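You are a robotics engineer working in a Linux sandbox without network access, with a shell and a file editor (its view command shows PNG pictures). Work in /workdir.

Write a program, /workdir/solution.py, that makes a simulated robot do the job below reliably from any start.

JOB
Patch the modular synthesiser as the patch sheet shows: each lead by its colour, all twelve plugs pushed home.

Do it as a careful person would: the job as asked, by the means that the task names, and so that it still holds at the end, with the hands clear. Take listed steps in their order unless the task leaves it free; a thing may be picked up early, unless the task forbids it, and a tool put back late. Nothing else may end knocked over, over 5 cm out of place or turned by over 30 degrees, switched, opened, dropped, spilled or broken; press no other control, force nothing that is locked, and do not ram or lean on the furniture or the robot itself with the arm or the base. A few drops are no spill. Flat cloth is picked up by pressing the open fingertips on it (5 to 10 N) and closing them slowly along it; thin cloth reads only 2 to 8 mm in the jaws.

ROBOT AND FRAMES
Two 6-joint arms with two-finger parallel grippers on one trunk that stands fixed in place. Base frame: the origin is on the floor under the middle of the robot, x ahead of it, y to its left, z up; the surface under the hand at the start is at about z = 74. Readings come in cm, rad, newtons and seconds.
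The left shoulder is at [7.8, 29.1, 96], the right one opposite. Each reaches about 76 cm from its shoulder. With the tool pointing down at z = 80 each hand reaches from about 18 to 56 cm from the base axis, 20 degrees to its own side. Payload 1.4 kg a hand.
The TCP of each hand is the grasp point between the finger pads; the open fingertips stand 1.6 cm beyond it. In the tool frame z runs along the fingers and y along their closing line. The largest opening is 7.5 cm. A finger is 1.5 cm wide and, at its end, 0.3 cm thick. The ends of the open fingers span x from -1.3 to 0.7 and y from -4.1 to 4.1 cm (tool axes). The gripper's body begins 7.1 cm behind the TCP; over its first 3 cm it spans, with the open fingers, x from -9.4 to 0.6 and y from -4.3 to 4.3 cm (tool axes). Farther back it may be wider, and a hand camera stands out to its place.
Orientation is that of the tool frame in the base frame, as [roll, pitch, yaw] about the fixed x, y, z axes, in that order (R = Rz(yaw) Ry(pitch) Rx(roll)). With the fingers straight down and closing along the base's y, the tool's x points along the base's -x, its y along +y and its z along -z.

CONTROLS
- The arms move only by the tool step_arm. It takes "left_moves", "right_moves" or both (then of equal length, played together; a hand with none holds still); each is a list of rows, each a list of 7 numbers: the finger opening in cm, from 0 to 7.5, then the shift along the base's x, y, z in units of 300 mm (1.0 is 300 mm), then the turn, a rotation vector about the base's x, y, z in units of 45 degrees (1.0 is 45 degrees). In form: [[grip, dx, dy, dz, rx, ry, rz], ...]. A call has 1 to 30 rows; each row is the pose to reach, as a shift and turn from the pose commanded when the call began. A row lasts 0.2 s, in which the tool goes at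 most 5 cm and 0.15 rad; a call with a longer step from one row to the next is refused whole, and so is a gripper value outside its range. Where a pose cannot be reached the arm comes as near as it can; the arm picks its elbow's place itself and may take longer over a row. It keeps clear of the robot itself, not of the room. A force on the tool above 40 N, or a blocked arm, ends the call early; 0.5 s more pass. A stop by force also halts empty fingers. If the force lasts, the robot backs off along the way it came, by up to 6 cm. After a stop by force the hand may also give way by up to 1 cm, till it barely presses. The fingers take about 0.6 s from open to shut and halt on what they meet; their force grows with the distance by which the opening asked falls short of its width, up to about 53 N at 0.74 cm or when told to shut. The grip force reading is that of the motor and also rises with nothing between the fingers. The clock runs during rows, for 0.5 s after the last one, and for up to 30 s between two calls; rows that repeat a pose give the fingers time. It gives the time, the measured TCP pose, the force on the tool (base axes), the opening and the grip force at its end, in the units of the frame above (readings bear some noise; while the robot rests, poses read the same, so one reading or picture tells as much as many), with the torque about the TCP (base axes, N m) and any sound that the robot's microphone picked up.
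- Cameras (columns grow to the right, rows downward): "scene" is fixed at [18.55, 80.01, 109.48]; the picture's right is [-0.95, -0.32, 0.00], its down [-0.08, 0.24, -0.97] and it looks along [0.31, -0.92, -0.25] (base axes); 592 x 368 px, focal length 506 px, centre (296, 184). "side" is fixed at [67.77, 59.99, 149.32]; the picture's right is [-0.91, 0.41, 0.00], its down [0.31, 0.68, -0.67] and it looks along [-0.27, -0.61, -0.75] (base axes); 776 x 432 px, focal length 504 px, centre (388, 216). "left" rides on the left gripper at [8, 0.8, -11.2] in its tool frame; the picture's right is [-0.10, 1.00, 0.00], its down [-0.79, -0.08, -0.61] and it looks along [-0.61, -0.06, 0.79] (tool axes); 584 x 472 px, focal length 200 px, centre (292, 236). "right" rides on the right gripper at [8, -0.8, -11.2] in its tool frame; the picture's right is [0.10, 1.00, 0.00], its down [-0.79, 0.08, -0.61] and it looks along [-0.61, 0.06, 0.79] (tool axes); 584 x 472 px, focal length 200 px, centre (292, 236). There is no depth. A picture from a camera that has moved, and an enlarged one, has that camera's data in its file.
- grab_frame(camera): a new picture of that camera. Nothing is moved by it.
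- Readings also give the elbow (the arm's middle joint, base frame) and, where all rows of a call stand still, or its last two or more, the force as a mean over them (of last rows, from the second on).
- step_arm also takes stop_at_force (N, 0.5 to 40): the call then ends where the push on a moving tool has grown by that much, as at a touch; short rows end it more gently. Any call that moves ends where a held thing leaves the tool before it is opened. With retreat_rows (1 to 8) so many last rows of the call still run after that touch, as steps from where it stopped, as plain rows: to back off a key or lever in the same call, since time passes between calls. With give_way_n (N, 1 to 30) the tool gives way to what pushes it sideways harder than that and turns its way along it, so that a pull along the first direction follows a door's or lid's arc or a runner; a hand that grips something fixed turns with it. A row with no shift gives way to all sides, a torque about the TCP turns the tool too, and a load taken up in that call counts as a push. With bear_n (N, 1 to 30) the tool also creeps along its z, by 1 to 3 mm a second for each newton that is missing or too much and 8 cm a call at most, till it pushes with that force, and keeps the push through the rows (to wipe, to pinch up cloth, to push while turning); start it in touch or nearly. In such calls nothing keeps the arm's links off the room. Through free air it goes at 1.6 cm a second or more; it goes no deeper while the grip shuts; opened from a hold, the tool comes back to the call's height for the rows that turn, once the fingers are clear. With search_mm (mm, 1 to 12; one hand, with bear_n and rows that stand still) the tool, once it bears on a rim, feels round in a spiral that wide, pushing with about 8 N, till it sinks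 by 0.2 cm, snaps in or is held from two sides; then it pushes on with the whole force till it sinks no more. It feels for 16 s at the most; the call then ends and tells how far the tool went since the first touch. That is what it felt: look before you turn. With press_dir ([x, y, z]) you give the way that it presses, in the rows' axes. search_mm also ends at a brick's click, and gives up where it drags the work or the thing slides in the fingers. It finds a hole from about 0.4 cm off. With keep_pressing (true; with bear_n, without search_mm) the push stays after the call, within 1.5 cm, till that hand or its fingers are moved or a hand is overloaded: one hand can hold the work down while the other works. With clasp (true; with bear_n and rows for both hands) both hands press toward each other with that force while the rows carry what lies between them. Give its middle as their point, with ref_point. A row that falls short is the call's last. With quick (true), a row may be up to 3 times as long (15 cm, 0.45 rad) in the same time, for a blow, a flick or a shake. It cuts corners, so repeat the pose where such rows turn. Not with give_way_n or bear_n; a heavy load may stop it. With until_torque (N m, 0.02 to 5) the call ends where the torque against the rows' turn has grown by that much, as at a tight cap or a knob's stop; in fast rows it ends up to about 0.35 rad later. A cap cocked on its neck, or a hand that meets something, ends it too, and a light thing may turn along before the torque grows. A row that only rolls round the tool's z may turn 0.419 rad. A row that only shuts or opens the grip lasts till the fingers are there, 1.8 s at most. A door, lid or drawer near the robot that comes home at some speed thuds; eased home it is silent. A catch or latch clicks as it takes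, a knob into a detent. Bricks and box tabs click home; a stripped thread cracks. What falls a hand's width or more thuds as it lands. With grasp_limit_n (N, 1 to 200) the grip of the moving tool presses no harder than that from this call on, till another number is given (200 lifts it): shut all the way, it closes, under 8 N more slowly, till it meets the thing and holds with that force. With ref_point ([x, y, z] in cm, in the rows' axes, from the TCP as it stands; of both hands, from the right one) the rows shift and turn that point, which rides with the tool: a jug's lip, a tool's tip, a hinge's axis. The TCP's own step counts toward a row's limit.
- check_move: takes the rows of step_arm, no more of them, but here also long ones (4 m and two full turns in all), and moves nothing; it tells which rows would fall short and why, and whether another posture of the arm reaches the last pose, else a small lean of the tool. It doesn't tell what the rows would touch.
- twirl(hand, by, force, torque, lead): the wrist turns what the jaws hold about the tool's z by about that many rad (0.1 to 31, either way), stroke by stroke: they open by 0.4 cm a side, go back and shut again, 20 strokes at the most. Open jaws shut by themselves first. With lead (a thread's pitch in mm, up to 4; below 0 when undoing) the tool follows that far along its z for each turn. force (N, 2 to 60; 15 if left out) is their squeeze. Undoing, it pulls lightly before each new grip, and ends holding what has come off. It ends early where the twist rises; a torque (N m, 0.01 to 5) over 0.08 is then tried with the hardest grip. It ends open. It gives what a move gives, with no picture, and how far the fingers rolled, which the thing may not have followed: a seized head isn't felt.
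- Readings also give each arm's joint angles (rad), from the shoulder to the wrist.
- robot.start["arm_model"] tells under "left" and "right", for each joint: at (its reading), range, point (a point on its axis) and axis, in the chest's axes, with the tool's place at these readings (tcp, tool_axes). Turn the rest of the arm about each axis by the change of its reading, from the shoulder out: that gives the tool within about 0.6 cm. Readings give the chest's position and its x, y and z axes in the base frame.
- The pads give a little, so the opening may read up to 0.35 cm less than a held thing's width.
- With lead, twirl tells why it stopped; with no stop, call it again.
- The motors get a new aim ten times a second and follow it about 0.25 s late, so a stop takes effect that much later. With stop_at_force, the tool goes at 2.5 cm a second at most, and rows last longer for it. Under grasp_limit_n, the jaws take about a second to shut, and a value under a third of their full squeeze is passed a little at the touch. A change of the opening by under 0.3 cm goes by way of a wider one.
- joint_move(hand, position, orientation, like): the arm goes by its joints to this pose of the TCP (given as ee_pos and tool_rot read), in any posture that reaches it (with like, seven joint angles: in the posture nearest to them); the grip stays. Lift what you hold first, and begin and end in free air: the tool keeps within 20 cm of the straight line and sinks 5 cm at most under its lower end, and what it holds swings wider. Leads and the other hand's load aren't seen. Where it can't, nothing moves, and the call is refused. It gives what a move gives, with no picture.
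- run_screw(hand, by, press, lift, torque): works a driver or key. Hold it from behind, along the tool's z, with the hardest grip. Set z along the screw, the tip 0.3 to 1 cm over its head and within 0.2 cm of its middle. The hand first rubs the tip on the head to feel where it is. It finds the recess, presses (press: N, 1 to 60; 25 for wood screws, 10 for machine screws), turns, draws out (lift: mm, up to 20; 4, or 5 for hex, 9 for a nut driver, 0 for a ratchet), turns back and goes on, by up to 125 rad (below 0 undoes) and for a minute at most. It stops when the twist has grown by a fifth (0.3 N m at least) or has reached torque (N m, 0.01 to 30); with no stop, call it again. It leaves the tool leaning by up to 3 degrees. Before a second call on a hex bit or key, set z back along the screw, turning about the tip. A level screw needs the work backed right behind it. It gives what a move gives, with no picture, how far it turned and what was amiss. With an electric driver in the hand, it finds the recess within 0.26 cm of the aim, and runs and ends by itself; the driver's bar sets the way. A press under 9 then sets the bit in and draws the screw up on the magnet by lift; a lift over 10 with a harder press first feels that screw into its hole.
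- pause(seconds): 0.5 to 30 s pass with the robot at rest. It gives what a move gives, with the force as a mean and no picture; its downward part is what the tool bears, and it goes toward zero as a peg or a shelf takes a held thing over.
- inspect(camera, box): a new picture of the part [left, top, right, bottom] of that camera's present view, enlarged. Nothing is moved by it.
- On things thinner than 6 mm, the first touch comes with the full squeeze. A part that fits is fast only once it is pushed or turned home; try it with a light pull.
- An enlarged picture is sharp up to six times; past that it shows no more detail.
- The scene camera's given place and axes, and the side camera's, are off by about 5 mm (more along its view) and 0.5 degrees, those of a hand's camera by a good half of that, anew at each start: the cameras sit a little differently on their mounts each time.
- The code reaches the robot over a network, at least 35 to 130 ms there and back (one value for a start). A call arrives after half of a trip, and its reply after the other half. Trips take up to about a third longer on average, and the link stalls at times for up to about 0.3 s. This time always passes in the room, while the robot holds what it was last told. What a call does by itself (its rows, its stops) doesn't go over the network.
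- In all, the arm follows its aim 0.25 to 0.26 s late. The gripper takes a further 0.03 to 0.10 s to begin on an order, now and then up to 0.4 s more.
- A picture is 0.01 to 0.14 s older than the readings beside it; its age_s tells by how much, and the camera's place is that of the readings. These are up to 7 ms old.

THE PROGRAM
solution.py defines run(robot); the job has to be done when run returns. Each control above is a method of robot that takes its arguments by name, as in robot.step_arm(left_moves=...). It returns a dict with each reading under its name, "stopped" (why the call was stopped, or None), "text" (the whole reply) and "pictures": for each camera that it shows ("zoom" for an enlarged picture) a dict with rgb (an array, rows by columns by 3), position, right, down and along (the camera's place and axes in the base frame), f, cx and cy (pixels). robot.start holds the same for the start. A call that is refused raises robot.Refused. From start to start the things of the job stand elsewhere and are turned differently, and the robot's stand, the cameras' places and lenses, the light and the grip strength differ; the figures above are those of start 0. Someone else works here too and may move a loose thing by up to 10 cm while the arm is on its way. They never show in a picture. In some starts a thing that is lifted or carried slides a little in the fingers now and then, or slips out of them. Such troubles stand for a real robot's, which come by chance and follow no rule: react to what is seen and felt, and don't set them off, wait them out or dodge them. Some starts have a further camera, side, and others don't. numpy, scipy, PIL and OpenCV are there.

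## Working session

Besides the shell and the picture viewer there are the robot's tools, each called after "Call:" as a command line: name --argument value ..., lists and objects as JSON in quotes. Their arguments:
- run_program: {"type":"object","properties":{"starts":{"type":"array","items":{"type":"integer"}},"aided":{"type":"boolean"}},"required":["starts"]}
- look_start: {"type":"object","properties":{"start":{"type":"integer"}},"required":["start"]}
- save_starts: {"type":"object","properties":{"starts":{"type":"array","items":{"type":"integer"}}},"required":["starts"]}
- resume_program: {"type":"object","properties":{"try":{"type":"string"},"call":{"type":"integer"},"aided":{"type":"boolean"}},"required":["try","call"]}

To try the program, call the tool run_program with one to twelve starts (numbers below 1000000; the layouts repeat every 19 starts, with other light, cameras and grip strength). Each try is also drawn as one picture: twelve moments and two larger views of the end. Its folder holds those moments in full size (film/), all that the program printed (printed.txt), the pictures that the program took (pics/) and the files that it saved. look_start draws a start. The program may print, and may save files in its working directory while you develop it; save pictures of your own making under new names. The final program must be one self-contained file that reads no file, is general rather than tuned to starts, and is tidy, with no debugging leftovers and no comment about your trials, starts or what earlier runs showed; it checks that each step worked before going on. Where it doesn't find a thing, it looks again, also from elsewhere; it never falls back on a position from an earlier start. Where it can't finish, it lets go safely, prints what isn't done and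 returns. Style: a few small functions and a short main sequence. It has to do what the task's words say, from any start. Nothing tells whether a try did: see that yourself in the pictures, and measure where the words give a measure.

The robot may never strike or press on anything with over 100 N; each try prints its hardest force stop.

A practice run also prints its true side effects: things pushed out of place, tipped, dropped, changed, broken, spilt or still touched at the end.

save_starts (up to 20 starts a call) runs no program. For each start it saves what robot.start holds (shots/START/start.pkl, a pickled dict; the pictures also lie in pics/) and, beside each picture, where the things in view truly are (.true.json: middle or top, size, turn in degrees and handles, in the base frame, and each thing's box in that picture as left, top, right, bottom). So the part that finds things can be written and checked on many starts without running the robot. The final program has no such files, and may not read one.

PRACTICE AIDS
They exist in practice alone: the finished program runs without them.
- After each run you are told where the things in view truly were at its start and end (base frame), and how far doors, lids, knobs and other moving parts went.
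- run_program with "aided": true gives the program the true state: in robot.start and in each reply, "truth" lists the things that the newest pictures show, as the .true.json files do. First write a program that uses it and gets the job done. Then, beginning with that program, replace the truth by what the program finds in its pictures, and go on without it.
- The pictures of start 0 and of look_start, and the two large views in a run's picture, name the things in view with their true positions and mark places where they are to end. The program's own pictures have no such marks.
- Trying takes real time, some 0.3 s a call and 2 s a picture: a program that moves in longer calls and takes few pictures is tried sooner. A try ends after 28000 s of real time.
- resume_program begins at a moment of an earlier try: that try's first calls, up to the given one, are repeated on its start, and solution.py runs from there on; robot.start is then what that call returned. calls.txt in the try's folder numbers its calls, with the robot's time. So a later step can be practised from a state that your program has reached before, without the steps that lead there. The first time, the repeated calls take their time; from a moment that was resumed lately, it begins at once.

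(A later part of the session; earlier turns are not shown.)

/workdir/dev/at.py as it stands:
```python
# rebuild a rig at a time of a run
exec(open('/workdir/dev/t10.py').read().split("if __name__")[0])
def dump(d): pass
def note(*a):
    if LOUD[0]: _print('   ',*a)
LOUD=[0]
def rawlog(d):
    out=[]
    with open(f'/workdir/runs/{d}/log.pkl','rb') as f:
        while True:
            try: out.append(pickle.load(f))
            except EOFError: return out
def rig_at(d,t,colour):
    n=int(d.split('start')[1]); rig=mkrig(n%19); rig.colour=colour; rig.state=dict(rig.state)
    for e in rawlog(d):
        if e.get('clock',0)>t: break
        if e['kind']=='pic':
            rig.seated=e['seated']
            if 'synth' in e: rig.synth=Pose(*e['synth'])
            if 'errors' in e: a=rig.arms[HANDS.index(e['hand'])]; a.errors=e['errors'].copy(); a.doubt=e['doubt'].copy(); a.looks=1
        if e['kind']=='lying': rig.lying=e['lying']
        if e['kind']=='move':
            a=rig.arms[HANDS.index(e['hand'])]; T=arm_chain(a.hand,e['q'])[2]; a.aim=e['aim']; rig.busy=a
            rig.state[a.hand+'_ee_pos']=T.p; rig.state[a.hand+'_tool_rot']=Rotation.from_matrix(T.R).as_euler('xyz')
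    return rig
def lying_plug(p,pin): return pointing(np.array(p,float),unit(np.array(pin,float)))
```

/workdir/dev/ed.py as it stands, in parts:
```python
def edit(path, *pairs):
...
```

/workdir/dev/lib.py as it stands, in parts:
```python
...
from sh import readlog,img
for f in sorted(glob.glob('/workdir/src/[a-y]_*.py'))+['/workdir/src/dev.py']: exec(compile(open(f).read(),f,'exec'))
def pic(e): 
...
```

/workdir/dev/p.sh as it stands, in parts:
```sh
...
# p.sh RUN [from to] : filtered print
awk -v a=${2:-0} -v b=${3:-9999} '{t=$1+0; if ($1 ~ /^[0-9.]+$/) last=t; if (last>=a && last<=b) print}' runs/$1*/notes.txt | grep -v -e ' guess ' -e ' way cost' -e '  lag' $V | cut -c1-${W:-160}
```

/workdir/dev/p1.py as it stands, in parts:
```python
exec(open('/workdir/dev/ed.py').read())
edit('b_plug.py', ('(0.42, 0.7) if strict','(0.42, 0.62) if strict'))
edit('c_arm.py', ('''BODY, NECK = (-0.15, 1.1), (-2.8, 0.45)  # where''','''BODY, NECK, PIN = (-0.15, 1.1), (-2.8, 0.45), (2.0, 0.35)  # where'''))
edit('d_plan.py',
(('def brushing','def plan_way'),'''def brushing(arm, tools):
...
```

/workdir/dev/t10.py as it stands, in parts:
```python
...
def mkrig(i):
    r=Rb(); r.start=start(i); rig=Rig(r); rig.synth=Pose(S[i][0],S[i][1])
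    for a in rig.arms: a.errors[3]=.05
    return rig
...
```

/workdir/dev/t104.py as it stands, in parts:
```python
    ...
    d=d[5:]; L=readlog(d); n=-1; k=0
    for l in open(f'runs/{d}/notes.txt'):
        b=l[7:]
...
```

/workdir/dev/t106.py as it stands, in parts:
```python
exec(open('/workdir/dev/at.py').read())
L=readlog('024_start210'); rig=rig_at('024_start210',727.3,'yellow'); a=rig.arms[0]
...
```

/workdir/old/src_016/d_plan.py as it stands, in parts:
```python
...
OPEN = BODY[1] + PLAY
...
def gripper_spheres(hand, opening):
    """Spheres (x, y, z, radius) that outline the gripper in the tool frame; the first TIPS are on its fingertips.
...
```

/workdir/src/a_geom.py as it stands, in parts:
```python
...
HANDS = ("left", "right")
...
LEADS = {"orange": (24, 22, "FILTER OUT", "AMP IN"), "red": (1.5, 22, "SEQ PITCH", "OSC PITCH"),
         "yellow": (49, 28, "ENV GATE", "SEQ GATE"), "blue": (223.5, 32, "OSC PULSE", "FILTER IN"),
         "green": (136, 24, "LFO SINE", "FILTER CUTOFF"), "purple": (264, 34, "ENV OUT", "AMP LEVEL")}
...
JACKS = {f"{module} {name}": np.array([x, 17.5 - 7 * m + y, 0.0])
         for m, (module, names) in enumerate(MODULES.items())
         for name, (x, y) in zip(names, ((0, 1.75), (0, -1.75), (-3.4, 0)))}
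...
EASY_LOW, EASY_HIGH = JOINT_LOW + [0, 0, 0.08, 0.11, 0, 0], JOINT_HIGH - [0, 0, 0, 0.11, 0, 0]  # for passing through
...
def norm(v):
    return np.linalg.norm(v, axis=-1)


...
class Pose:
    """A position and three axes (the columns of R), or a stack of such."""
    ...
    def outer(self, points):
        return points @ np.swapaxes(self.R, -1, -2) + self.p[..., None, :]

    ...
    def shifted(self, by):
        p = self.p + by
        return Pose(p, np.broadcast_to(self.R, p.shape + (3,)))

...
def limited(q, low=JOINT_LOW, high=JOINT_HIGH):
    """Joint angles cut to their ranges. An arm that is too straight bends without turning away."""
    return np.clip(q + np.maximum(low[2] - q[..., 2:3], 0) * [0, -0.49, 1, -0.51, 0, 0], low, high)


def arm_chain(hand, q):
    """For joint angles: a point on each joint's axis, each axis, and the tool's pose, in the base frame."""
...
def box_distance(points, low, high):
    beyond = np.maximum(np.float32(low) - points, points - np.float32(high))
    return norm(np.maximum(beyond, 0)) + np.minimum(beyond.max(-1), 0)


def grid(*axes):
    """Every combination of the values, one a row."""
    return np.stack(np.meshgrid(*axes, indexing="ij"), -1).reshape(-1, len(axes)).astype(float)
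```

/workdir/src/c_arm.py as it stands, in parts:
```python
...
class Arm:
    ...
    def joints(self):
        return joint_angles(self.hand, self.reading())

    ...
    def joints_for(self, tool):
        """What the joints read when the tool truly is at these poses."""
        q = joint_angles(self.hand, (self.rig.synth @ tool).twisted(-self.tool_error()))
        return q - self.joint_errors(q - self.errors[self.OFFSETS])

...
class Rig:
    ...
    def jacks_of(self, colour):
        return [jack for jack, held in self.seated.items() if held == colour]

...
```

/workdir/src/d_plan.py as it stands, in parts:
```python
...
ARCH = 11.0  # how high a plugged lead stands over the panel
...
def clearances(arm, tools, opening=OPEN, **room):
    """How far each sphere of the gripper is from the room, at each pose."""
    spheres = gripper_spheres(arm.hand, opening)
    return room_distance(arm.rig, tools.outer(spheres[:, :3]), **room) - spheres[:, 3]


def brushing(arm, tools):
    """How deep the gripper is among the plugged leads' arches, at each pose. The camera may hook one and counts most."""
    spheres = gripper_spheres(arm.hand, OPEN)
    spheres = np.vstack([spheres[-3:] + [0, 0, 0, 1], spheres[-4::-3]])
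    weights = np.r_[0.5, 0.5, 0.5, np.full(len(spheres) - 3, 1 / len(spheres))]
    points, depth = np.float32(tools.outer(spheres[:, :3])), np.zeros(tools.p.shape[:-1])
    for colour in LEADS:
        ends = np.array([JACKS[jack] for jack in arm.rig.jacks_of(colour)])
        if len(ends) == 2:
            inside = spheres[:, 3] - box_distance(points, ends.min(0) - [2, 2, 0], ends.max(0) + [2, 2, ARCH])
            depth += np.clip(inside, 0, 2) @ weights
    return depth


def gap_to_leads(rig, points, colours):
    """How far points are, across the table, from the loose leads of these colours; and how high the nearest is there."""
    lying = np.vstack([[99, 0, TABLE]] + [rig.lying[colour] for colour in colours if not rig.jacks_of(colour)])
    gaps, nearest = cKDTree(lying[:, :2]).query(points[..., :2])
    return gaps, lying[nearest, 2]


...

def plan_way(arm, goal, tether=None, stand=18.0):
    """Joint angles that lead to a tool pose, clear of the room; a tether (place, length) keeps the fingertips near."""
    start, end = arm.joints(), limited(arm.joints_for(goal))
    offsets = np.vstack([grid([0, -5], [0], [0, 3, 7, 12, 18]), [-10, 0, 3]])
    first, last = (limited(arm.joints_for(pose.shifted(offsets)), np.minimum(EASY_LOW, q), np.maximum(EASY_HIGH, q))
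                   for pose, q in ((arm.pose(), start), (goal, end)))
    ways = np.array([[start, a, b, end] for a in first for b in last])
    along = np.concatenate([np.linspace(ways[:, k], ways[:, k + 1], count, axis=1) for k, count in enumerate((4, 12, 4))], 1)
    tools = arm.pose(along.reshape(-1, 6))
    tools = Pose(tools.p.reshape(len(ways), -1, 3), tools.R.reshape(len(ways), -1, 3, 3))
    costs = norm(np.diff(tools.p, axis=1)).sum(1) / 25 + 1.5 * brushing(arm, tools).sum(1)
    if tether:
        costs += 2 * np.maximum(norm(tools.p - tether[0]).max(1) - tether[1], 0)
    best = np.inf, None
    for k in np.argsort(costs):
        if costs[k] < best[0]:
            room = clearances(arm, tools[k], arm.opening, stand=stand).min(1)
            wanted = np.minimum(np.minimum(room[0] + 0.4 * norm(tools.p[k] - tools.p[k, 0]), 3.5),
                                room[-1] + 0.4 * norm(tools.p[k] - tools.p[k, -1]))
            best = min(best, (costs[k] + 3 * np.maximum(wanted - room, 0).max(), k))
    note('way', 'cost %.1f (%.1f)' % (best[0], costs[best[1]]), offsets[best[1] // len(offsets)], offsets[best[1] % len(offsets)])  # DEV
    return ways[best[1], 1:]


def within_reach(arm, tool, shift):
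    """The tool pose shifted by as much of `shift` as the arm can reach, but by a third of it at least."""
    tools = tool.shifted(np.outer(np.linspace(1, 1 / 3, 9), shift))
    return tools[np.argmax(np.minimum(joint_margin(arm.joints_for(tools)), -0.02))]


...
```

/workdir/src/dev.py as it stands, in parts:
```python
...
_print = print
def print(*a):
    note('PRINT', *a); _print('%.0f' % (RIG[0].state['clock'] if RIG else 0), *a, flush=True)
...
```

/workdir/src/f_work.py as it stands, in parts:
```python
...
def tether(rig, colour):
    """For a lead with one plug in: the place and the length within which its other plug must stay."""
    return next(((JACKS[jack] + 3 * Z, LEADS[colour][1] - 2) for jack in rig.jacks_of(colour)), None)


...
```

```bash
cd /workdir; python3 - <<'EOF'
import glob,re,collections
R=collections.defaultdict(list)
for d in sorted(glob.glob('runs/02[0-4]_start*')):
    try: N=open(d+'/notes.txt').read().split('\n')
    except: continue
    cur=None
    for l in N:
        b=l[7:]
        if b.startswith('held phi'): phi=int(b.split()[2])
        if b.startswith('lean'): cur=[phi,int(b.split()[1]),0,d[5:],l[:6]]; 
        if b.startswith('  CYCLE') and cur: cur[2]+=1
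        if b.startswith('  pushed') and cur: R[abs(cur[1])].append((cur[0],cur[2],b.split()[-1])); cur=None
        if (b.startswith('in hand') or b.startswith('PRINT')) and cur: R[abs(cur[1])].append((cur[0],cur[2],'X')); cur=None
for k,v in sorted(R.items()):
    print(k,len(v),collections.Counter((c,s) for p,c,s in v).most_common(), 'phi',min(p for p,c,s in v),max(p for p,c,s in v))
EOF
```

```text
0 533 [((1, '1'), 420), ((1, '0'), 66), ((2, '1'), 26), ((3, 'X'), 9), ((3, '0'), 5), ((2, '0'), 4), ((1, 'X'), 2), ((3, '1'), 1)] phi 14 77
2 22 [((1, '1'), 15), ((3, 'X'), 4), ((1, '0'), 2), ((2, '1'), 1)] phi 73 78
5 11 [((1, '0'), 5), ((1, '1'), 4), ((2, '1'), 1), ((3, '1'), 1)] phi 77 83
7 15 [((1, '0'), 9), ((1, '1'), 5), ((2, '0'), 1)] phi 73 82
11 1 [((1, '0'), 1)] phi 84 84
14 3 [((3, 'X'), 2), ((1, '0'), 1)] phi 68 88
16 2 [((0, 'X'), 1), ((3, 'X'), 1)] phi 77 83
```

```bash
cd /workdir; cat > dev/t107.py <<'EOF'
import glob,re,numpy as np
exec(open('/workdir/src/a_geom.py').read())
np.set_printoptions(precision=1,suppress=True)
def V(s): return [np.array(m.split(),float) for m in re.findall(r'\[([^\]]*)\]',s)]
R=[]
for d in sorted(glob.glob('runs/02[1-4]_start*')):
    try: N=open(d+'/notes.txt').read().split('\n')
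    except: continue
    J={};place=None;took=False;ch=None
    for i,l in enumerate(N):
        b=l[7:]
        if b.startswith('====='): w=b.split(); c=w[2]; one=w[-1]=='1' and w[1]=='plug_in'; last=place; place=None; took=False
        if b.startswith('SEATED'): w=b.split(); J[w[3]]=JACKS[w[1]+' '+w[2]]
        if b.startswith('width'): took=True
        if b.startswith('place') and took and one: place=(c,*V(b))
        if b.startswith('PRINT'): place=None; last=None
        if b.startswith('found') and last and last[0]==c and one:
            p,pin=V(b)[:2]; j=J[c]; L=LEADS[c][1]; ch=next(x for x in N[i:] if 'choice' in x or 'PRINT' in x)
            a=lambda v:np.degrees(np.arctan2(v[1],v[0]))%360
            R.append((c,L-norm((last[1]-j)[:2]),L-norm((p-j)[:2]),a(last[2])-a(last[1]-j),(a(pin)-a(last[2])+180)%360-180,pin[2],'None' not in ch,d[5:])); last=None
for c in LEADS:
    r=np.array([x[1:7] for x in R if x[0]==c],float)
    if len(r): print(c,len(r),'slack planned',r[:,0].mean().round(1),'found',r[:,1].mean().round(1),'+-',r[:,1].std().round(1),'turn rms',np.sqrt((r[:,3]**2).mean()).round(),'dip',r[:,4].mean().round(2),'insertable',r[:,5].mean().round(2))
for x in R:
    if x[0] in('orange','red'): print(x[0],'%.0f %.1f bend %.0f turn %.0f dip %.2f'%x[1:6],x[6],x[7])
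EOF
python3 dev/t107.py
```

```text
orange 13 slack planned 7.0 found 6.7 +- 1.6 turn rms 45.0 dip -0.16 insertable 0.54
red 5 slack planned 7.0 found 7.9 +- 3.1 turn rms 62.0 dip -0.06 insertable 0.2
yellow 5 slack planned 7.8 found 7.2 +- 1.9 turn rms 39.0 dip -0.12 insertable 1.0
blue 22 slack planned 7.4 found 7.3 +- 1.1 turn rms 34.0 dip -0.01 insertable 0.68
green 16 slack planned 7.1 found 10.7 +- 3.0 turn rms 62.0 dip -0.05 insertable 0.81
purple 22 slack planned 7.6 found 8.0 +- 2.7 turn rms 39.0 dip -0.02 insertable 0.86
orange 7 6.0 bend 20 turn -49 dip -0.39 True 021_start111
orange 7 7.3 bend 40 turn -7 dip -0.00 False 021_start113
orange 7 6.3 bend 40 turn -66 dip -0.24 True 021_start133
orange 7 9.0 bend -40 turn 12 dip -0.43 True 023_start192
orange 7 9.2 bend 40 turn 7 dip -0.00 True 023_start205
orange 7 4.9 bend 20 turn -12 dip -0.47 True 023_start206
orange 7 3.3 bend 40 turn -30 dip -0.00 False 023_start206
orange 7 6.2 bend 20 turn -46 dip -0.47 True 023_start206
red 7 13.8 bend -40 turn -106 dip 0.00 False 024_start211
red 7 4.4 bend -40 turn 78 dip -0.30 True 024_start213
orange 7 8.5 bend 40 turn -122 dip 0.00 True 024_start220
orange 7 6.7 bend -40 turn 19 dip -0.00 False 024_start222
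orange 7 6.5 bend -0 turn -27 dip -0.00 False 024_start225
orange 7 7.0 bend -20 turn -4 dip -0.00 False 024_start225
orange 7 6.7 bend -0 turn -24 dip -0.12 False 024_start225
red 7 7.4 bend 40 turn -23 dip -0.00 False 024_start225
red 7 7.0 bend 40 turn -29 dip 0.00 False 024_start225
red 7 6.9 bend 40 turn -22 dip -0.00 False 024_start225
```

```bash
cd /workdir; cat dev/ed.py; sed -n 75,183p src/a_geom.py | grep -n -A8 -e "def box_distance" -e "def limited" -e "def joint_margin" -e "def pointing" -e "def aligned"; sed -n 1,200p dev/mock.py | head -90
```

```text
def edit(path, *pairs):
    path='/workdir/src/'+path if '/' not in path else path
    s=open(path).read()
    for a,b in pairs:
        if isinstance(a,tuple):
            i=s.index(a[0]); j=s.index(a[1],i+1) if a[1] else len(s); s=s[:i]+b+s[j:]
        else:
            assert a in s,(path,a); s=s.replace(a,b)
    open(path,'w').write(s)
40:def pointing(p, z):
41-    """Poses at p with their z along the given directions."""
42-    p, z = np.broadcast_arrays(p, unit(z))
43-    x = unit(np.cross(np.where(abs(z[..., 2:]) < 0.95, Z, X), z))
44-    return Pose(p, np.stack([x, np.cross(z, x), z], -1))
45-
46-
47:def aligned(plug, other):
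48-    """The pose `other`, spun about its z to be as like `plug` as can be."""
49-    a, b = plug.R[:, 2], other.R[:, 2]
50-    return Pose(other.p, turn(unit(np.cross(a, b)) * np.arctan2(norm(np.cross(a, b)), a @ b)) @ plug.R)
51-
52-
53-def home_pose(jack):
54-    return pointing(JACKS[jack] + FACE * Z, -Z)
55-
--
73:def joint_margin(q):
74-    return np.minimum(q - JOINT_LOW, JOINT_HIGH - q).min(-1)
75-
76-
77:def limited(q, low=JOINT_LOW, high=JOINT_HIGH):
78-    """Joint angles cut to their ranges. An arm that is too straight bends without turning away."""
79-    return np.clip(q + np.maximum(low[2] - q[..., 2:3], 0) * [0, -0.49, 1, -0.51, 0, 0], low, high)
80-
81-
82-def arm_chain(hand, q):
83-    """For joint angles: a point on each joint's axis, each axis, and the tool's pose, in the base frame."""
84-    swing, lift, elbow, nod, yaw, roll = np.moveaxis(q[..., None], -2, 0)
85-    out, side = heading(swing[..., 0]), heading(swing[..., 0] + np.pi / 2)
--
102:def box_distance(points, low, high):
103-    beyond = np.maximum(np.float32(low) - points, points - np.float32(high))
104-    return norm(np.maximum(beyond, 0)) + np.minimum(beyond.max(-1), 0)
105-
106-
107-def grid(*axes):
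108-    """Every combination of the values, one a row."""
109-    return np.stack(np.meshgrid(*axes, indexing="ij"), -1).reshape(-1, len(axes)).astype(float)
# smoke test: perfect arms, vision replaced by a toy world.  mock.py [extra.py] layouts...
exec(open('/workdir/dev/t10.py').read().split("if __name__")[0])
import copy,traceback,os
os.chdir('/workdir')
for a in sys.argv[1:]:
    if a.endswith('.py'): exec(compile(open(a).read(),a,'exec'))
def dump(d): pass
def keep(*a): pass
def note(*a):
    if '-v' in sys.argv and not any(k in str(a[0]) for k in ('short','settle','fit','best','way','panel','starts','rest')): _print('%6.1f'%RIG[0].state['clock'],*a)
WATCH=False
class Mock:
    class Refused(Exception): pass
    def __init__(s,i):
        s.i=i; s.start=start(i); s.st={k:v for k,v in s.start.items() if k!='pictures'}; s.st['text']=''; s.st['stopped']=None
        s.P={h:Pose(np.array(s.st[h+'_ee_pos']),Rotation.from_euler('xyz',s.st[h+'_tool_rot']).as_matrix()) for h in HANDS}; s.low=9
    def grab_frame(s,camera): return dict(pictures={camera:s.start['pictures'][camera]})
    def inspect(s,camera,box):
        p=dict(s.start['pictures'][camera]); l,t,r,b=box; W=p['rgb'].shape[1]; k=W/(r-l)
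        assert 0<=l<r<=W and 0<=t<b<=p['rgb'].shape[0],box
        p.update(rgb=cv2.resize(p['rgb'][t:b,l:r],None,fx=k,fy=k,interpolation=cv2.INTER_CUBIC),f=p['f']*k,cx=(p['cx']-l)*k,cy=(p['cy']-t)*k)
        return dict(pictures=dict(zoom=p))
    def joint_move(s,**k): _print('JOINT MOVE'); return s.st
    def step_arm(s,left_moves=None,right_moves=None,**o):
        h,M=('left',left_moves) if left_moves else ('right',right_moves); M=np.array(M); assert len(M)<=30
        P0=s.P[h]; last=P0; rig=RIG[0]; stack=[f.name for f in traceback.extract_stack()]; worst=0,None
        for m in M:
            P=P0.twisted(np.r_[m[4:]*np.pi/4,m[1:4]*30]); t=last.twist_to(P); last=P
            if norm(t[:3])>.15 or norm(t[3:])>5: _print('ROW TOO LONG',t,stack[-5:]); raise s.Refused('row')
            if rig.synth and rig.busy and not {'enter','push_home','leave_plug'}&set(stack):
                T=rig.synth.inverse()@P
                c=clearances(rig.busy,T[None],rig.busy.opening,stand=24,spare=None)[0,TIPS:].min()
                if c<worst[0] and not any(norm(T.p-JACKS[j])<8 for j in rig.seated): worst=c,T.p
        if worst[0]<-.5: _print('   COLLISION %.2f'%worst[0],worst[1],stack[-6:-3])
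        s.P[h]=P; s.st=dict(s.st); s.st['clock']+=.7+.2*len(M); s.st.pop('heard',0)
        q0=joint_angles(h,Pose(np.array(s.st[h+'_ee_pos']),Rotation.from_euler('xyz',s.st[h+'_tool_rot']).as_matrix()))
        q=joint_angles(h,P); q=q-np.clip(q-q0,-SLACK,SLACK); P=arm_chain(h,q)[2]
        if stack[-3] in('enter','push_home') or stack[-4] in('enter','push_home') and stack[-3]=='steer': P=RIG[0].busy.reading().shifted(-.7*Z*(stack[-4]!='push_home'))
        s.st[h+'_ee_pos']=P.p; s.st[h+'_tool_rot']=Rotation.from_matrix(P.R).as_euler('xyz'); s.st[h+'_gripper_width']=max(M[-1,0],WIDTH[0])
        if 'push_home' in stack: s.st['heard']='snap'
        return s.st
def look(self):
    self.looks+=1; return Picture(self.lens.rgb,self.camera(),self.lens.f,self.lens.centre),True
Arm.look=look
W={}; WIDTH=[1.06]
_take=take
def take(grip,plug): WIDTH[0]=grip.width; _take(grip,plug)
def guess_plugs(picture,colour):
    rig=RIG[0]
    if not W:
        W.update(plugs(rig.robot.i,rig))
        for c,x in (('red',-21),('yellow',-18),('blue',-15),('purple',-10)):
            h=LEADS[c][1]/2+2.2; W.setdefault(c,[pointing(np.array([x,-3+k*h,-4.4]),k*Y) for k in (1,-1)])
    js=rig.jacks_of(colour)
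    if js and len(W[colour])==2:
        J=JACKS[js[0]]; far=max(W[colour],key=lambda p:norm(p.p-LAST[0])); d=unit((far.p-J)*[1,1,0]); p=J+d*min(LEADS[colour][1]-7,norm(far.p-J)); p[0]=min(p[0],-7.5); p[2]=-3.7; W[colour]=[pointing(p,d-.4*Z)]
    return [p for p in W[colour] if picture.shows(picture.pixels(p.p[None]))[0] and (box_distance(p.p+np.linspace(0,.5,30)[:,None]*(picture.pose.p-p.p),*CASE)>0).all()]
LAST=[0]
def locate_plug(arm,colour,rough,seen_before=False):
    if seen_before: LAST[0]=rough.p
    return rough
def fit_plug(picture,colour,guess,prior,visible=None): return Fit(guess,prior/4,np.ones(34))
_ld=lay_down
def lay_down(grip,c):
    r=best_place(grip,c)[0]; _ld(grip,c)
    W[c]=[r]+([] if RIG[0].jacks_of(c) else [pointing(r.p-(LEADS[c][1]+4.4)*r.R[:,2],-r.R[:,2])])
def note_leads(rig,picture):
    guess_plugs(picture,'red')
    for c in LEADS:
        P=np.linspace(W[c][0].p,W[c][-1].p,400); rig.lying[c]=P[P[:,0]<-6.3]
for i in [int(a) for a in sys.argv[1:] if a.isdigit()]:
    RIG.clear(); W.clear(); t=time.time(); _print('#### layout',i)
    try: run(Mock(i))
    except SystemExit: pass
    _print('cpu %.0f'%(time.time()-t),'clock %.0f'%RIG[0].state['clock'])
```

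```bash
cd /workdir; python3 - <<'EOF'
exec(open('/workdir/dev/ed.py').read())
edit('d_plan.py',
(('def brushing(','def gap_to_leads('),'''def arch_distances(rig, points):
    """How far points are from the space in which each plugged lead arches; below zero inside."""
    pairs = (np.array([JACKS[jack] for jack in rig.jacks_of(colour)]) for colour in LEADS)
    boxes = [(pair.min(0) - [2, 2, 0], pair.max(0) + [2, 2, ARCH]) for pair in pairs if len(pair) == 2]
    return np.array([np.full(points.shape[:-1], 99.0)] + [box_distance(np.float32(points), *box) for box in boxes])


def brushing(arm, tools):
    """How deep the gripper is among the plugged leads' arches, at each pose. The camera may hook one and counts most."""
    spheres = gripper_spheres(arm.hand, OPEN)
    spheres = np.vstack([spheres[-3:] + [0, 0, 0, 1], spheres[-4::-3]])
    weights = np.r_[0.5, 0.5, 0.5, np.full(len(spheres) - 3, 1 / len(spheres))]
    return np.clip(spheres[:, 3] - arch_distances(arm.rig, tools.outer(spheres[:, :3])), 0, 2).sum(0) @ weights


'''),
(('def plan_way(','def within_reach('),'''def too_near(gaps, way, wanted):
    """By how much the gaps along a way fall short of what is wanted. Toward its ends, less will do."""
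    near_ends = np.minimum(gaps[0] + 0.4 * norm(way - way[0]), gaps[-1] + 0.4 * norm(way - way[-1]))
    return (np.minimum(near_ends, wanted) - gaps).max()


def plan_way(arm, goal, tether=None, stand=18.0):
    """Joint angles that lead to a tool pose, clear of the room; a tether (place, length) keeps the fingertips near."""
    start, end, spheres = arm.joints(), limited(arm.joints_for(goal)), gripper_spheres(arm.hand, arm.opening)
    offsets = np.vstack([grid([0, -5], [0], [0, 3, 7, 12, 18]), grid([-10], [0], [3, 10])])
    first, last = (limited(arm.joints_for(pose.shifted(offsets)), np.minimum(EASY_LOW, q), np.maximum(EASY_HIGH, q))
                   for pose, q in ((arm.pose(), start), (goal, end)))
    ways = np.array([[start, a, b, end] for a in first for b in last])
    along = np.hstack([np.linspace(ways[:, k], ways[:, k + 1], count, axis=1) for k, count in enumerate((4, 14, 4))])
    tools = arm.pose(along.reshape(-1, 6))
    tools = Pose(tools.p.reshape(len(ways), -1, 3), tools.R.reshape(len(ways), -1, 3, 3))
    costs = norm(np.diff(tools.p, axis=1)).sum(1) / 25 + 1.5 * brushing(arm, tools).sum(1)
    if tether:
        costs += 2 * np.maximum(norm(tools.p - tether[0]).max(1) - tether[1], 0)
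    best = np.inf, None
    for k in np.argsort(costs):
        if costs[k] < best[0]:
            room = clearances(arm, tools[k], arm.opening, stand=stand).min(1)
            arches = (arch_distances(arm.rig, tools[k].outer(spheres[:, :3])) - spheres[:, 3]).min((0, 2))
            best = min(best, (costs[k] + 3 * too_near(room, tools.p[k], 3.5) + ARW * too_near(arches, tools.p[k], 3), k))
    note('way', 'cost %.1f (%.1f)' % (best[0], costs[best[1]]), offsets[best[1] // len(offsets)], offsets[best[1] % len(offsets)])  # DEV
    return ways[best[1], 1:]


'''))
open('/workdir/src/dev.py','a').write('ARW = 1.5\n')
EOF
cat > dev/t108.py <<'EOF'
exec(open('/workdir/dev/at.py').read())
import re
def measure(a,W):
    W=np.vstack([a.joints(),W]); q=np.vstack([np.linspace(x,y,25) for x,y in zip(W,W[1:])]); T=a.pose(q); S_=gripper_spheres(a.hand,OPEN)
    ar=(arch_distances(a.rig,T.outer(S_[:,:3]))-S_[:,3]).min((0,2)); return too_near(ar,T.p,0.5),too_near(clearances(a,T).min(1),T.p,1.5),norm(np.diff(T.p,axis=0)).sum(),ar[0],ar[-1]
R=[]
for d in sys.argv[1:]:
    E=rawlog(d); N=open(f'runs/{d}/notes.txt').read().split('\n'); n=int(d.split('start')[1]); rig=mkrig(n%19); rig.state=dict(rig.state)
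    ways=[]
    for i,l in enumerate(N):
        if l[7:].startswith('way cost'): ways.append((float(l[:6]),next((float(x[:6]) for x in N[i:] if x[7:].startswith('   short') or 'ASTRAY' in x or 'STOP' in x),9999)))
    k=0
    for t0,t1 in ways:
        while k<len(E) and E[k].get('clock',0)<=t0+.05:
            e=E[k]; k+=1
            if e['kind']=='pic':
                rig.seated=e['seated']
                if 'synth' in e: rig.synth=Pose(*e['synth'])
                if 'errors' in e: rig.arms[HANDS.index(e['hand'])].errors=e['errors'].copy()
            if e['kind']=='move':
                T=arm_chain(e['hand'],e['q'])[2]; rig.state[e['hand']+'_ee_pos']=T.p; rig.state[e['hand']+'_tool_rot']=Rotation.from_matrix(T.R).as_euler('xyz')
        M=[e for e in E[k:k+12] if e['kind']=='move' and e['clock']<=t1+.05]
        if not M or len(rig.seated)<2: continue
        a=rig.arms[HANDS.index(M[-1]['hand'])]; a.opening=OPEN; goal=a.pose(M[-1]['aim']); r=[]
        for ARW in (0,1.5): t=time.time(); r.append(measure(a,plan_way(a,goal))+(time.time()-t,))
        R.append(r)
        if r[0][0]>2.5 or r[1][0]>2.5: _print(d,t0,a.hand,a.pose().p.round(),goal.p.round(),np.round(r[0][:5],1),np.round(r[1][:3],1))
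R=np.array(R)
for j in (0,1): _print(len(R),'arch',np.histogram(R[:,j,0],[-9,.5,1,2,3,4,99])[0],'room',np.histogram(R[:,j,1],[-9,.3,.6,1,2,99])[0],'len',R[:,j,2].mean(),'cpu',R[:,j,5].mean(),R[:,j,5].max())
EOF
python3 dev/t108.py 024_start218 023_start191 023_start190 023_start192 023_start206 023_start202
```

```text
465 arch [335  42  15   0   0   0] room [445   2   0   0   0] len 27.02214729089106 cpu 0.08128705537447366 0.3486824035644531
465 arch [371  20   1   0   0   0] room [432   5   3   5   2] len 27.825604680177005 cpu 0.09990450848815262 0.8090517520904541
```

```bash
cd /workdir; sed -i 's/if r\[0\]\[0\]>2.5 or r\[1\]\[0\]>2.5:/if r[1][1]>.6 or r[1][0]>1 or r[0][0]>1.5:/' dev/t108.py; python3 dev/t108.py 024_start218 023_start191 023_start190 023_start192 023_start206 023_start202
```

```text
024_start218 526.6 left [-14.   6.   1.] [-1. 16.  6.] [-10.6  -2.2  21.   13.3  21.7] [-9.8  0.9 17.5]
024_start218 578.8 left [-7. 13. 14.] [-12.   6.  -1.] [-12.1  -0.6  21.7  21.9  13.4] [-10.8   0.9  19.8]
024_start218 631.8 left [-12.   5.  -1.] [-1. 12.  6.] [-9.5 -0.3 23.1 10.1 18.3] [-9.4  0.8 17.2]
024_start218 1277.6 left [-23.  49.  52.] [-9. -2.  1.] [ 1.7 -0.2 87.  51.1  4.1] [-2.7 -0.2 87.6]
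024_start218 1425.1 right [-10.   0.   4.] [ -9. -43.  54.] [ 1.6 -1.1 79.3 -0.6 45. ] [ 0.3 -1.1 80.3]
023_start191 358.2 left [-11.   6.   2.] [-0. 12.  6.] [-11.9  -0.5  20.1  12.5  18.3] [-12.    1.6  14.8]
023_start191 1027.6 right [-10.  -7.  13.] [ 12. -16.  22.] [ 1.1 -4.9 27.2  2.6 12.4] [ 1.1 -4.9 27.2]
023_start190 475.4 left [-15.  16.   2.] [-1. 16.  6.] [-21.3  -0.4  20.4  26.8  21.8] [-21.3   2.2  17. ]
023_start192 299.0 left [-11.   4.   2.] [-1. 12.  7.] [-11.4  -0.9  21.9  11.9  16.2] [-11.4   2.2  16.1]
023_start192 443.6 left [-16.  17.   1.] [-1.  9.  6.] [ 1.6 -0.2 26.9  2.1 -3.3] [ 0.7 -0.2 49.3]
023_start192 735.6 left [-14.  19.   1.] [-18. -17.  -2.] [ 1.8 -0.3 48.8 -0.5  3.7] [ 0.8 -0.3 60.8]
023_start206 454.2 left [-12.   7.   2.] [-1. 12.  6.] [-13.6  -0.5  19.4  14.1  18.2] [-13.6   1.   14.6]
023_start202 283.2 left [-21.   7.   1.] [-1. 16.  6.] [-11.5  -2.1  29.7  13.3  21.8] [-10.7   1.2  28. ]
023_start202 328.7 left [-12.   5.   2.] [-1. 12.  6.] [-10.2  -0.4  25.1  10.7  18.3] [-10.2   1.6  18.9]
023_start202 523.7 right [-20.  -1.  13.] [-19.   8.   2.] [-8.3 -0.1 30.9 13.7  8.8] [-8.3  1.2 15.9]
465 arch [335  42  15   0   0   0] room [445   2   0   0   0] len 27.02214729089106 cpu 0.07880132121424521 0.298778772354126
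465 arch [371  20   1   0   0   0] room [432   5   3   5   2] len 27.825604680177005 cpu 0.09745447763832667 0.8641183376312256
```

```bash
cd /workdir; python3 - <<'EOF'
exec(open('/workdir/dev/ed.py').read())
edit('d_plan.py',('return (np.minimum(near_ends, wanted) - gaps).max()','return max((np.minimum(near_ends, wanted) - gaps).max(), 0)'))
EOF
python3 dev/t108.py 024_start218 023_start191 023_start190 023_start192 023_start206 023_start202
```

```text
024_start218 1277.6 left [-23.  49.  52.] [-9. -2.  1.] [ 1.7  0.  87.  51.1  4.1] [ 0.   0.  87.6]
024_start218 1425.1 right [-10.   0.   4.] [ -9. -43.  54.] [ 1.6  0.  79.3 -0.6 45. ] [ 0.3  0.  80.3]
023_start192 443.6 left [-16.  17.   1.] [-1.  9.  6.] [ 1.6  0.  26.9  2.1 -3.3] [ 0.7  0.  49.3]
023_start192 735.6 left [-14.  19.   1.] [-18. -17.  -2.] [ 1.8  0.  48.8 -0.5  3.7] [ 0.8  0.  60.8]
465 arch [408  42  15   0   0   0] room [463   2   0   0   0] len 27.02214729089106 cpu 0.069773680163968 0.30872416496276855
465 arch [453  12   0   0   0   0] room [463   2   0   0   0] len 28.573535927198463 cpu 0.09039488505291682 0.7903754711151123
```

```bash
cd /workdir; cat > dev/t109.py <<'EOF'
src=open('/workdir/dev/t108.py').read()
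src=src.replace("R.append(r)","R.append(r)\n        if r[1][2]>r[0][2]+12: show(a,goal,d,t0)").replace("if r[1][1]>.6 or r[1][0]>1 or r[0][0]>1.5:","if 0:")
def show(a,goal,d,t0):
    global ARW
    _print(d,t0,a.hand,a.pose().p.round(),goal.p.round(),'w %.1f'%0)
    for ARW in (0,1.5):
        W=np.vstack([a.joints(),plan_way(a,goal)]); q=np.vstack([np.linspace(x,y,n) for x,y,n in zip(W,W[1:],(3,8,3))]); T=a.pose(q); S_=gripper_spheres(a.hand,OPEN)
        ar=(arch_distances(a.rig,T.outer(S_[:,:3]))-S_[:,3]).min(0); _print('   ',a.pose(W[1]).p.round(),a.pose(W[2]).p.round(),ar.min(1).round(1),S_[ar.argmin(1),2].round().astype(int))
exec(src)
EOF
python3 dev/t109.py 024_start218 023_start191 023_start190 023_start192 023_start206 023_start202 | cut -c1-210
```

```text
024_start218 1015.5 left [-14.  14.   1.] [-1.  9.  6.] w 0.0
    [-14.  14.   1.] [-11.   9.   9.] [ 5.1  5.1  5.1  5.1  5.3  4.   3.1  2.9  4.4  4.1  3.7  3.7 -1.2 -3.5] [-7 -7 -7 -7 -7 -7 -5 -5  0  2  2  2  2 -1]
    [-14.  13.  12.] [-1.  9. 18.] [ 5.1  5.   6.6  6.6  4.7  2.7  1.1  0.2  1.   3.   5.8  5.8 -0.4 -3.5] [-7 -7  0  0  0  0  2  2  2  2  2  2  2 -1]
023_start191 489.2 left [-12.  16.   1.] [-1.  9.  6.] w 0.0
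    [-12.  16.   1.] [-11.   9.   9.] [ 3.   3.   3.   3.   2.   1.6  1.5  2.4  4.   3.9  3.9  3.9 -1.  -3.5] [-7 -7 -7 -7 -7 -7 -5 -5  2  2  2  2  2 -1]
    [-9. 12. 17.] [-1.  9. 18.] [ 3.   1.8  5.4  5.4  4.3  3.5  3.1  3.1  3.5  4.4  5.7  5.7 -0.5 -3.5] [-7 -5  2  2  2  2  2  2  2  2  2  2  2 -1]
023_start190 729.0 left [-19. -20.   1.] [-1.  9.  6.] w 0.0
    [-19. -20.   1.] [-11.   9.   9.] [ 6.   6.   6.   6.   5.5  4.7  5.4  2.7  3.5  3.3  3.7  3.7 -1.3 -3.6] [-17 -17 -17 -17  -7  -7  -7  -5  -5   2   2   2   2  -1]
    [-19. -20.   8.] [-1.  9. 18.] [ 6.   6.8  7.1  7.1  4.5  3.8  4.4  3.7  4.1  2.9  5.8  5.8 -0.4 -3.6] [-17 -10 -10 -10  -7  -5  -2   2   0   2   2   2   2  -1]
023_start192 443.6 left [-16.  17.   1.] [-1.  9.  6.] w 0.0
    [-16.  17.   1.] [-6.  9. 13.] [ 2.1  2.1  2.1  2.1  1.5  0.1 -0.6  0.5  1.   0.2  0.6  0.6 -2.7 -3.3] [-17 -17 -17 -17  -7  -7  -5  -4  -2   2   2   2   2  -1]
    [-16.  17.  13.] [-6.  9. 24.] [ 2.1  2.7  4.6  4.6  4.4  5.9  5.3  5.1  5.9  8.  11.6 11.6  2.3 -3.3] [-17 -10  -7  -7  -5  -1   2   2   2   2   2   2   2  -1]
023_start192 464.7 left [-8.  9.  3.] [-10.  -1.  16.] w 0.0
    [-8.  9. 10.] [-10.  -1.  16.] [0.8 0.5 0.9 0.9 0.2 0.1 0.3 0.9 2.1 3.8 5.8 5.8 5.8 5.8] [2 2 2 2 2 2 2 2 0 0 0 0 0 0]
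    [-8.  9.  6.] [-20.  -1.  19.] [ 0.8  0.8  0.9  0.9  1.1  1.6  2.4  4.1  6.8  9.6 12.4 12.4 10.1  5.8] [ 2  2  2  2  2 -2 -2 -2 -2 -5 -5 -5 -4  0]
023_start192 735.6 left [-14.  19.   1.] [-18. -17.  -2.] w 0.0
    [-14.  19.   8.] [-18. -17.   1.] [-0.5  0.6  2.2  2.2  0.6  0.1 -0.6 -0.2 -0.5 -0.1  3.7  3.7  3.6  3.7] [-8 -6 -4 -4 -4 -4 -4 -5 -5 -7 -7 -7 -7 -7]
    [-14.  19.  13.] [-23. -16.   5.] [-0.5  0.9  5.9  5.9  4.4  3.4  3.1  3.5  3.1  5.2  8.8  8.8  6.1  3.7] [-8 -5 -2 -2 -2 -2 -2 -4 -5 -5 -7 -7 -7 -7]
023_start206 595.3 left [-14.  20.   0.] [-1.  9.  6.] w 0.0
    [-14.  20.   0.] [-11.   9.   9.] [ 2.4  2.4  2.4  2.4  2.4  1.8  1.7  1.9  4.   4.1  3.7  3.7 -1.1 -3.6] [-17 -17 -17 -17  -7  -7  -5  -5  -4   2   2   2   2  -1]
    [-13.  19.  12.] [-1.  9. 18.] [ 2.4  3.   4.3  4.3  2.9  2.2  0.8 -0.2  0.8  3.   5.8  5.8 -0.4 -3.6] [-17 -10  -7  -7  -5   0   2   2   2   2   2   2   2  -1]
023_start202 590.4 right [-17.   7.   1.] [-1.  9.  6.] w 0.0
    [-17.   7.   4.] [-11.   9.   9.] [-1.3 -1.3 -1.  -1.  -0.3  0.2 -0.1  0.3  2.9  3.5  3.9  3.9 -1.1 -3.5] [-10 -10 -10 -10  -8  -5  -5  -5  -4   2   2   2   2  -1]
    [-22.   7.   4.] [-6.  9. 18.] [-1.3  1.1  3.7  3.7  3.4  2.7  1.2  2.9  1.8  1.9  6.1  6.1  0.3 -3.5] [-10 -10 -10 -10  -8  -5  -5  -4   0   2   2   2   2  -1]
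465 arch [408  42  15   0   0   0] room [463   2   0   0   0] len 27.02214729089106 cpu 0.07686777576323478 0.45644330978393555
465 arch [453  12   0   0   0   0] room [463   2   0   0   0] len 28.573535927198463 cpu 0.1007748532038863 0.9528567790985107
```

```bash
cd /workdir; python3 - <<'EOF'
exec(open('/workdir/dev/ed.py').read())
edit('d_plan.py',('return max((np.minimum(near_ends, wanted) - gaps).max(), 0)','return np.maximum(np.minimum(near_ends, wanted) - gaps, 0)'),
('''            best = min(best, (costs[k] + 3 * too_near(room, tools.p[k], 3.5) + ARW * too_near(arches, tools.p[k], 3), k))
''','''            risk = 3 * too_near(room, tools.p[k], 3.5).max() + ARW * too_near(arches, tools.p[k], 3)[4:-4].max()
            best = min(best, (costs[k] + risk, k))
'''))
edit('/workdir/dev/t108.py',("too_near(ar,T.p,0.5),too_near(clearances(a,T).min(1),T.p,1.5)","too_near(ar,T.p,0.5).max(),too_near(clearances(a,T).min(1),T.p,1.5).max()"))
EOF
python3 dev/t109.py 024_start218 023_start191 023_start190 023_start192 023_start206 023_start202 | cut -c1-150;  python3 dev/t108.py 024_start218 023_start191 023_start190 023_start192 023_start206 023_start202
```

```text
023_start192 443.6 left [-16.  17.   1.] [-1.  9.  6.] w 0.0
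    [-16.  17.   1.] [-6.  9. 13.] [ 2.1  2.1  2.1  2.1  1.5  0.1 -0.6  0.5  1.   0.2  0.6  0.6 -2.7 -3.3] [-17 -17 -17 -17  -7  -7  -5  -4  -2   2   
    [-16.  17.  13.] [-6.  9. 18.] [ 2.1  2.7  4.6  4.6  3.9  4.7  4.5  3.6  2.8  3.1  5.6  5.6 -0.4 -3.3] [-17 -10  -7  -7  -5  -5   0   2   2   2   
023_start192 735.6 left [-14.  19.   1.] [-18. -17.  -2.] w 0.0
    [-14.  19.   8.] [-18. -17.   1.] [-0.5  0.6  2.2  2.2  0.6  0.1 -0.6 -0.2 -0.5 -0.1  3.7  3.7  3.6  3.7] [-8 -6 -4 -4 -4 -4 -4 -5 -5 -7 -7 -7 -7 
    [-14.  19.  13.] [-23. -16.   5.] [-0.5  0.9  5.9  5.9  4.4  3.4  3.1  3.5  3.1  5.2  8.8  8.8  6.1  3.7] [-8 -5 -2 -2 -2 -2 -2 -4 -5 -5 -7 -7 -7 
465 arch [408  42  15   0   0   0] room [463   2   0   0   0] len 27.02214729089106 cpu 0.06946894635436356 0.46541857719421387
465 arch [444  11  10   0   0   0] room [463   2   0   0   0] len 28.1851096828744 cpu 0.07658179088305402 0.4647812843322754
024_start218 1015.5 left [-14.  14.   1.] [-1.  9.  6.] [ 1.2  0.  21.8  5.1 -3.5] [ 1.2  0.  21.8]
024_start218 1277.6 left [-23.  49.  52.] [-9. -2.  1.] [ 1.7  0.  87.  51.1  4.1] [ 0.   0.  87.6]
024_start218 1425.1 right [-10.   0.   4.] [ -9. -43.  54.] [ 1.6  0.  79.3 -0.6 45. ] [ 1.6  0.  79.3]
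023_start191 489.2 left [-12.  16.   1.] [-1.  9.  6.] [ 1.1  0.  22.4  3.  -3.5] [ 1.1  0.  22.4]
023_start190 729.0 left [-19. -20.   1.] [-1.  9.  6.] [ 1.2  0.  42.3  6.  -3.6] [ 1.3  0.  48.6]
023_start192 425.8 left [-8.  6.  3.] [-10.  -2.  15.] [ 1.   0.  21.2  0.7  5.6] [ 1.7  0.  29.7]
023_start192 443.6 left [-16.  17.   1.] [-1.  9.  6.] [ 1.6  0.  26.9  2.1 -3.3] [ 1.   0.  40.6]
023_start192 520.2 left [-6. 11.  9.] [-11.  11.   1.] [ 1.   0.  29.8 -0.5  0.1] [ 1.1  0.  30.7]
023_start192 735.6 left [-14.  19.   1.] [-18. -17.  -2.] [ 1.8  0.  48.8 -0.5  3.7] [ 0.8  0.  60.8]
023_start206 595.3 left [-14.  20.   0.] [-1.  9.  6.] [ 1.2  0.  25.6  2.4 -3.6] [ 1.2  0.  32.6]
023_start202 575.2 right [-10.  -4.  15.] [-17.   7.   1.] [ 1.2  0.  22.2  5.6 -1. ] [ 1.4  0.  25.7]
023_start202 590.4 right [-17.   7.   1.] [-1.  9.  6.] [ 1.1  0.  28.9 -1.3 -3.5] [ 1.1  0.  34.3]
465 arch [408  42  15   0   0   0] room [463   2   0   0   0] len 27.02214729089106 cpu 0.06892823455154255 0.39447450637817383
465 arch [444  11  10   0   0   0] room [463   2   0   0   0] len 28.1851096828744 cpu 0.07680542238297002 0.44855690002441406
```

```bash
cd /workdir; python3 - <<'EOF'
exec(open('/workdir/dev/ed.py').read())
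edit('d_plan.py',
('''            risk = 3 * too_near(room, tools.p[k], 3.5).max() + ARW * too_near(arches, tools.p[k], 3)[4:-4].max()
            best = min(best, (costs[k] + risk, k))
''','''            hooking = too_near(arches, tools.p[k], 3)[:-4 if arches[-1] < 0 else None]
            best = min(best, (costs[k] + 3 * too_near(room, tools.p[k], 3.5).max() + ARW * hooking.max(), k))
'''))
EOF
python3 dev/t108.py 024_start218 023_start191 023_start190 023_start192 023_start206 023_start202
```

```text
024_start218 1015.5 left [-14.  14.   1.] [-1.  9.  6.] [ 1.2  0.  21.8  5.1 -3.5] [ 1.2  0.  21.8]
024_start218 1277.6 left [-23.  49.  52.] [-9. -2.  1.] [ 1.7  0.  87.  51.1  4.1] [ 0.   0.  87.6]
024_start218 1425.1 right [-10.   0.   4.] [ -9. -43.  54.] [ 1.6  0.  79.3 -0.6 45. ] [ 0.3  0.  80.3]
023_start191 489.2 left [-12.  16.   1.] [-1.  9.  6.] [ 1.1  0.  22.4  3.  -3.5] [ 1.1  0.  22.4]
023_start190 729.0 left [-19. -20.   1.] [-1.  9.  6.] [ 1.2  0.  42.3  6.  -3.6] [ 1.3  0.  48.6]
023_start192 443.6 left [-16.  17.   1.] [-1.  9.  6.] [ 1.6  0.  26.9  2.1 -3.3] [ 1.   0.  40.6]
023_start192 735.6 left [-14.  19.   1.] [-18. -17.  -2.] [ 1.8  0.  48.8 -0.5  3.7] [ 0.8  0.  60.8]
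023_start206 559.6 left [-5.  2. 13.] [-5.  4.  4.] [ 0.7  0.  14.6  0.2 -1.7] [ 2.   0.  15.9]
023_start206 595.3 left [-14.  20.   0.] [-1.  9.  6.] [ 1.2  0.  25.6  2.4 -3.6] [ 1.2  0.  32.6]
023_start202 575.2 right [-10.  -4.  15.] [-17.   7.   1.] [ 1.2  0.  22.2  5.6 -1. ] [ 1.4  0.  25.7]
023_start202 590.4 right [-17.   7.   1.] [-1.  9.  6.] [ 1.1  0.  28.9 -1.3 -3.5] [ 1.1  0.  34.3]
465 arch [408  42  15   0   0   0] room [463   2   0   0   0] len 27.02214729089106 cpu 0.07073362411991242 0.2987082004547119
465 arch [449   8   8   0   0   0] room [463   2   0   0   0] len 28.429778732926113 cpu 0.08691174240522487 0.6296114921569824
```

```bash
cd /workdir; python3 - <<'EOF'
exec(open('/workdir/dev/ed.py').read())
edit('d_plan.py',('return np.maximum(np.minimum(near_ends, wanted) - gaps, 0)','return max((np.minimum(near_ends, wanted) - gaps).max(), 0)'),
('''            hooking = too_near(arches, tools.p[k], 3)[:-4 if arches[-1] < 0 else None]
            best = min(best, (costs[k] + 3 * too_near(room, tools.p[k], 3.5).max() + ARW * hooking.max(), k))
''','''            best = min(best, (costs[k] + 3 * too_near(room, tools.p[k], 3.5) + ARW * too_near(arches, tools.p[k], 2), k))
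'''))
edit('/workdir/dev/t108.py',("too_near(ar,T.p,0.5).max(),too_near(clearances(a,T).min(1),T.p,1.5).max()","too_near(ar,T.p,0.5),too_near(clearances(a,T).min(1),T.p,1.5)"))
EOF
python3 dev/t109.py 024_start218 023_start191 023_start190 023_start192 023_start206 023_start202 | cut -c1-120;  python3 dev/t108.py 024_start218 023_start191 023_start190 023_start192 023_start206 023_start202
```

```text
024_start218 1015.5 left [-14.  14.   1.] [-1.  9.  6.] w 0.0
    [-14.  14.   1.] [-11.   9.   9.] [ 5.1  5.1  5.1  5.1  5.3  4.   3.1  2.9  4.4  4.1  3.7  3.7 -1.2 -3.5] [-7 -7 -7 
    [-14.  13.  12.] [-1.  9. 18.] [ 5.1  5.   6.6  6.6  4.7  2.7  1.1  0.2  1.   3.   5.8  5.8 -0.4 -3.5] [-7 -7  0  0 
023_start191 489.2 left [-12.  16.   1.] [-1.  9.  6.] w 0.0
    [-12.  16.   1.] [-11.   9.   9.] [ 3.   3.   3.   3.   2.   1.6  1.5  2.4  4.   3.9  3.9  3.9 -1.  -3.5] [-7 -7 -7 
    [-9. 12. 17.] [-1.  9. 18.] [ 3.   1.8  5.4  5.4  4.3  3.5  3.1  3.1  3.5  4.4  5.7  5.7 -0.5 -3.5] [-7 -5  2  2  2 
023_start192 443.6 left [-16.  17.   1.] [-1.  9.  6.] w 0.0
    [-16.  17.   1.] [-6.  9. 13.] [ 2.1  2.1  2.1  2.1  1.5  0.1 -0.6  0.5  1.   0.2  0.6  0.6 -2.7 -3.3] [-17 -17 -17 
    [-16.  17.  13.] [-6.  9. 24.] [ 2.1  2.7  4.6  4.6  4.4  5.9  5.3  5.1  5.9  8.  11.6 11.6  2.3 -3.3] [-17 -10  -7 
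023_start192 464.7 left [-8.  9.  3.] [-10.  -1.  16.] w 0.0
    [-8.  9. 10.] [-10.  -1.  16.] [0.8 0.5 0.9 0.9 0.2 0.1 0.3 0.9 2.1 3.8 5.8 5.8 5.8 5.8] [2 2 2 2 2 2 2 2 0 0 0 0 0 
    [-8.  9.  6.] [-20.  -1.  19.] [ 0.8  0.8  0.9  0.9  1.1  1.6  2.4  4.1  6.8  9.6 12.4 12.4 10.1  5.8] [ 2  2  2  2 
023_start206 595.3 left [-14.  20.   0.] [-1.  9.  6.] w 0.0
    [-14.  20.   0.] [-11.   9.   9.] [ 2.4  2.4  2.4  2.4  2.4  1.8  1.7  1.9  4.   4.1  3.7  3.7 -1.1 -3.6] [-17 -17 -
    [-10.  15.  16.] [-1.  9. 18.] [ 2.4  1.4  5.   5.   3.6  2.8  2.   2.1  2.8  4.1  5.8  5.8 -0.4 -3.6] [-17  -7   2 
023_start202 590.4 right [-17.   7.   1.] [-1.  9.  6.] w 0.0
    [-17.   7.   4.] [-11.   9.   9.] [-1.3 -1.3 -1.  -1.  -0.3  0.2 -0.1  0.3  2.9  3.5  3.9  3.9 -1.1 -3.5] [-10 -10 -
    [-22.   7.   4.] [-6.  9. 18.] [-1.3  1.1  3.7  3.7  3.4  2.7  1.2  2.9  1.8  1.9  6.1  6.1  0.3 -3.5] [-10 -10 -10 
465 arch [408  42  15   0   0   0] room [463   2   0   0   0] len 27.02214729089106 cpu 0.06907568644451839 0.2953705787
465 arch [453  12   0   0   0   0] room [463   2   0   0   0] len 28.065185852388744 cpu 0.08267920709425403 0.637214183
024_start218 1277.6 left [-23.  49.  52.] [-9. -2.  1.] [ 1.7  0.  87.  51.1  4.1] [ 0.   0.  87.6]
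024_start218 1425.1 right [-10.   0.   4.] [ -9. -43.  54.] [ 1.6  0.  79.3 -0.6 45. ] [ 0.3  0.  80.3]
023_start192 443.6 left [-16.  17.   1.] [-1.  9.  6.] [ 1.6  0.  26.9  2.1 -3.3] [ 0.7  0.  49.3]
023_start192 735.6 left [-14.  19.   1.] [-18. -17.  -2.] [ 1.8  0.  48.8 -0.5  3.7] [ 0.8  0.  58.1]
465 arch [408  42  15   0   0   0] room [463   2   0   0   0] len 27.02214729089106 cpu 0.06785850729993595 0.4191558361053467
465 arch [453  12   0   0   0   0] room [463   2   0   0   0] len 28.065185852388744 cpu 0.08235184966876942 0.786175012588501
```

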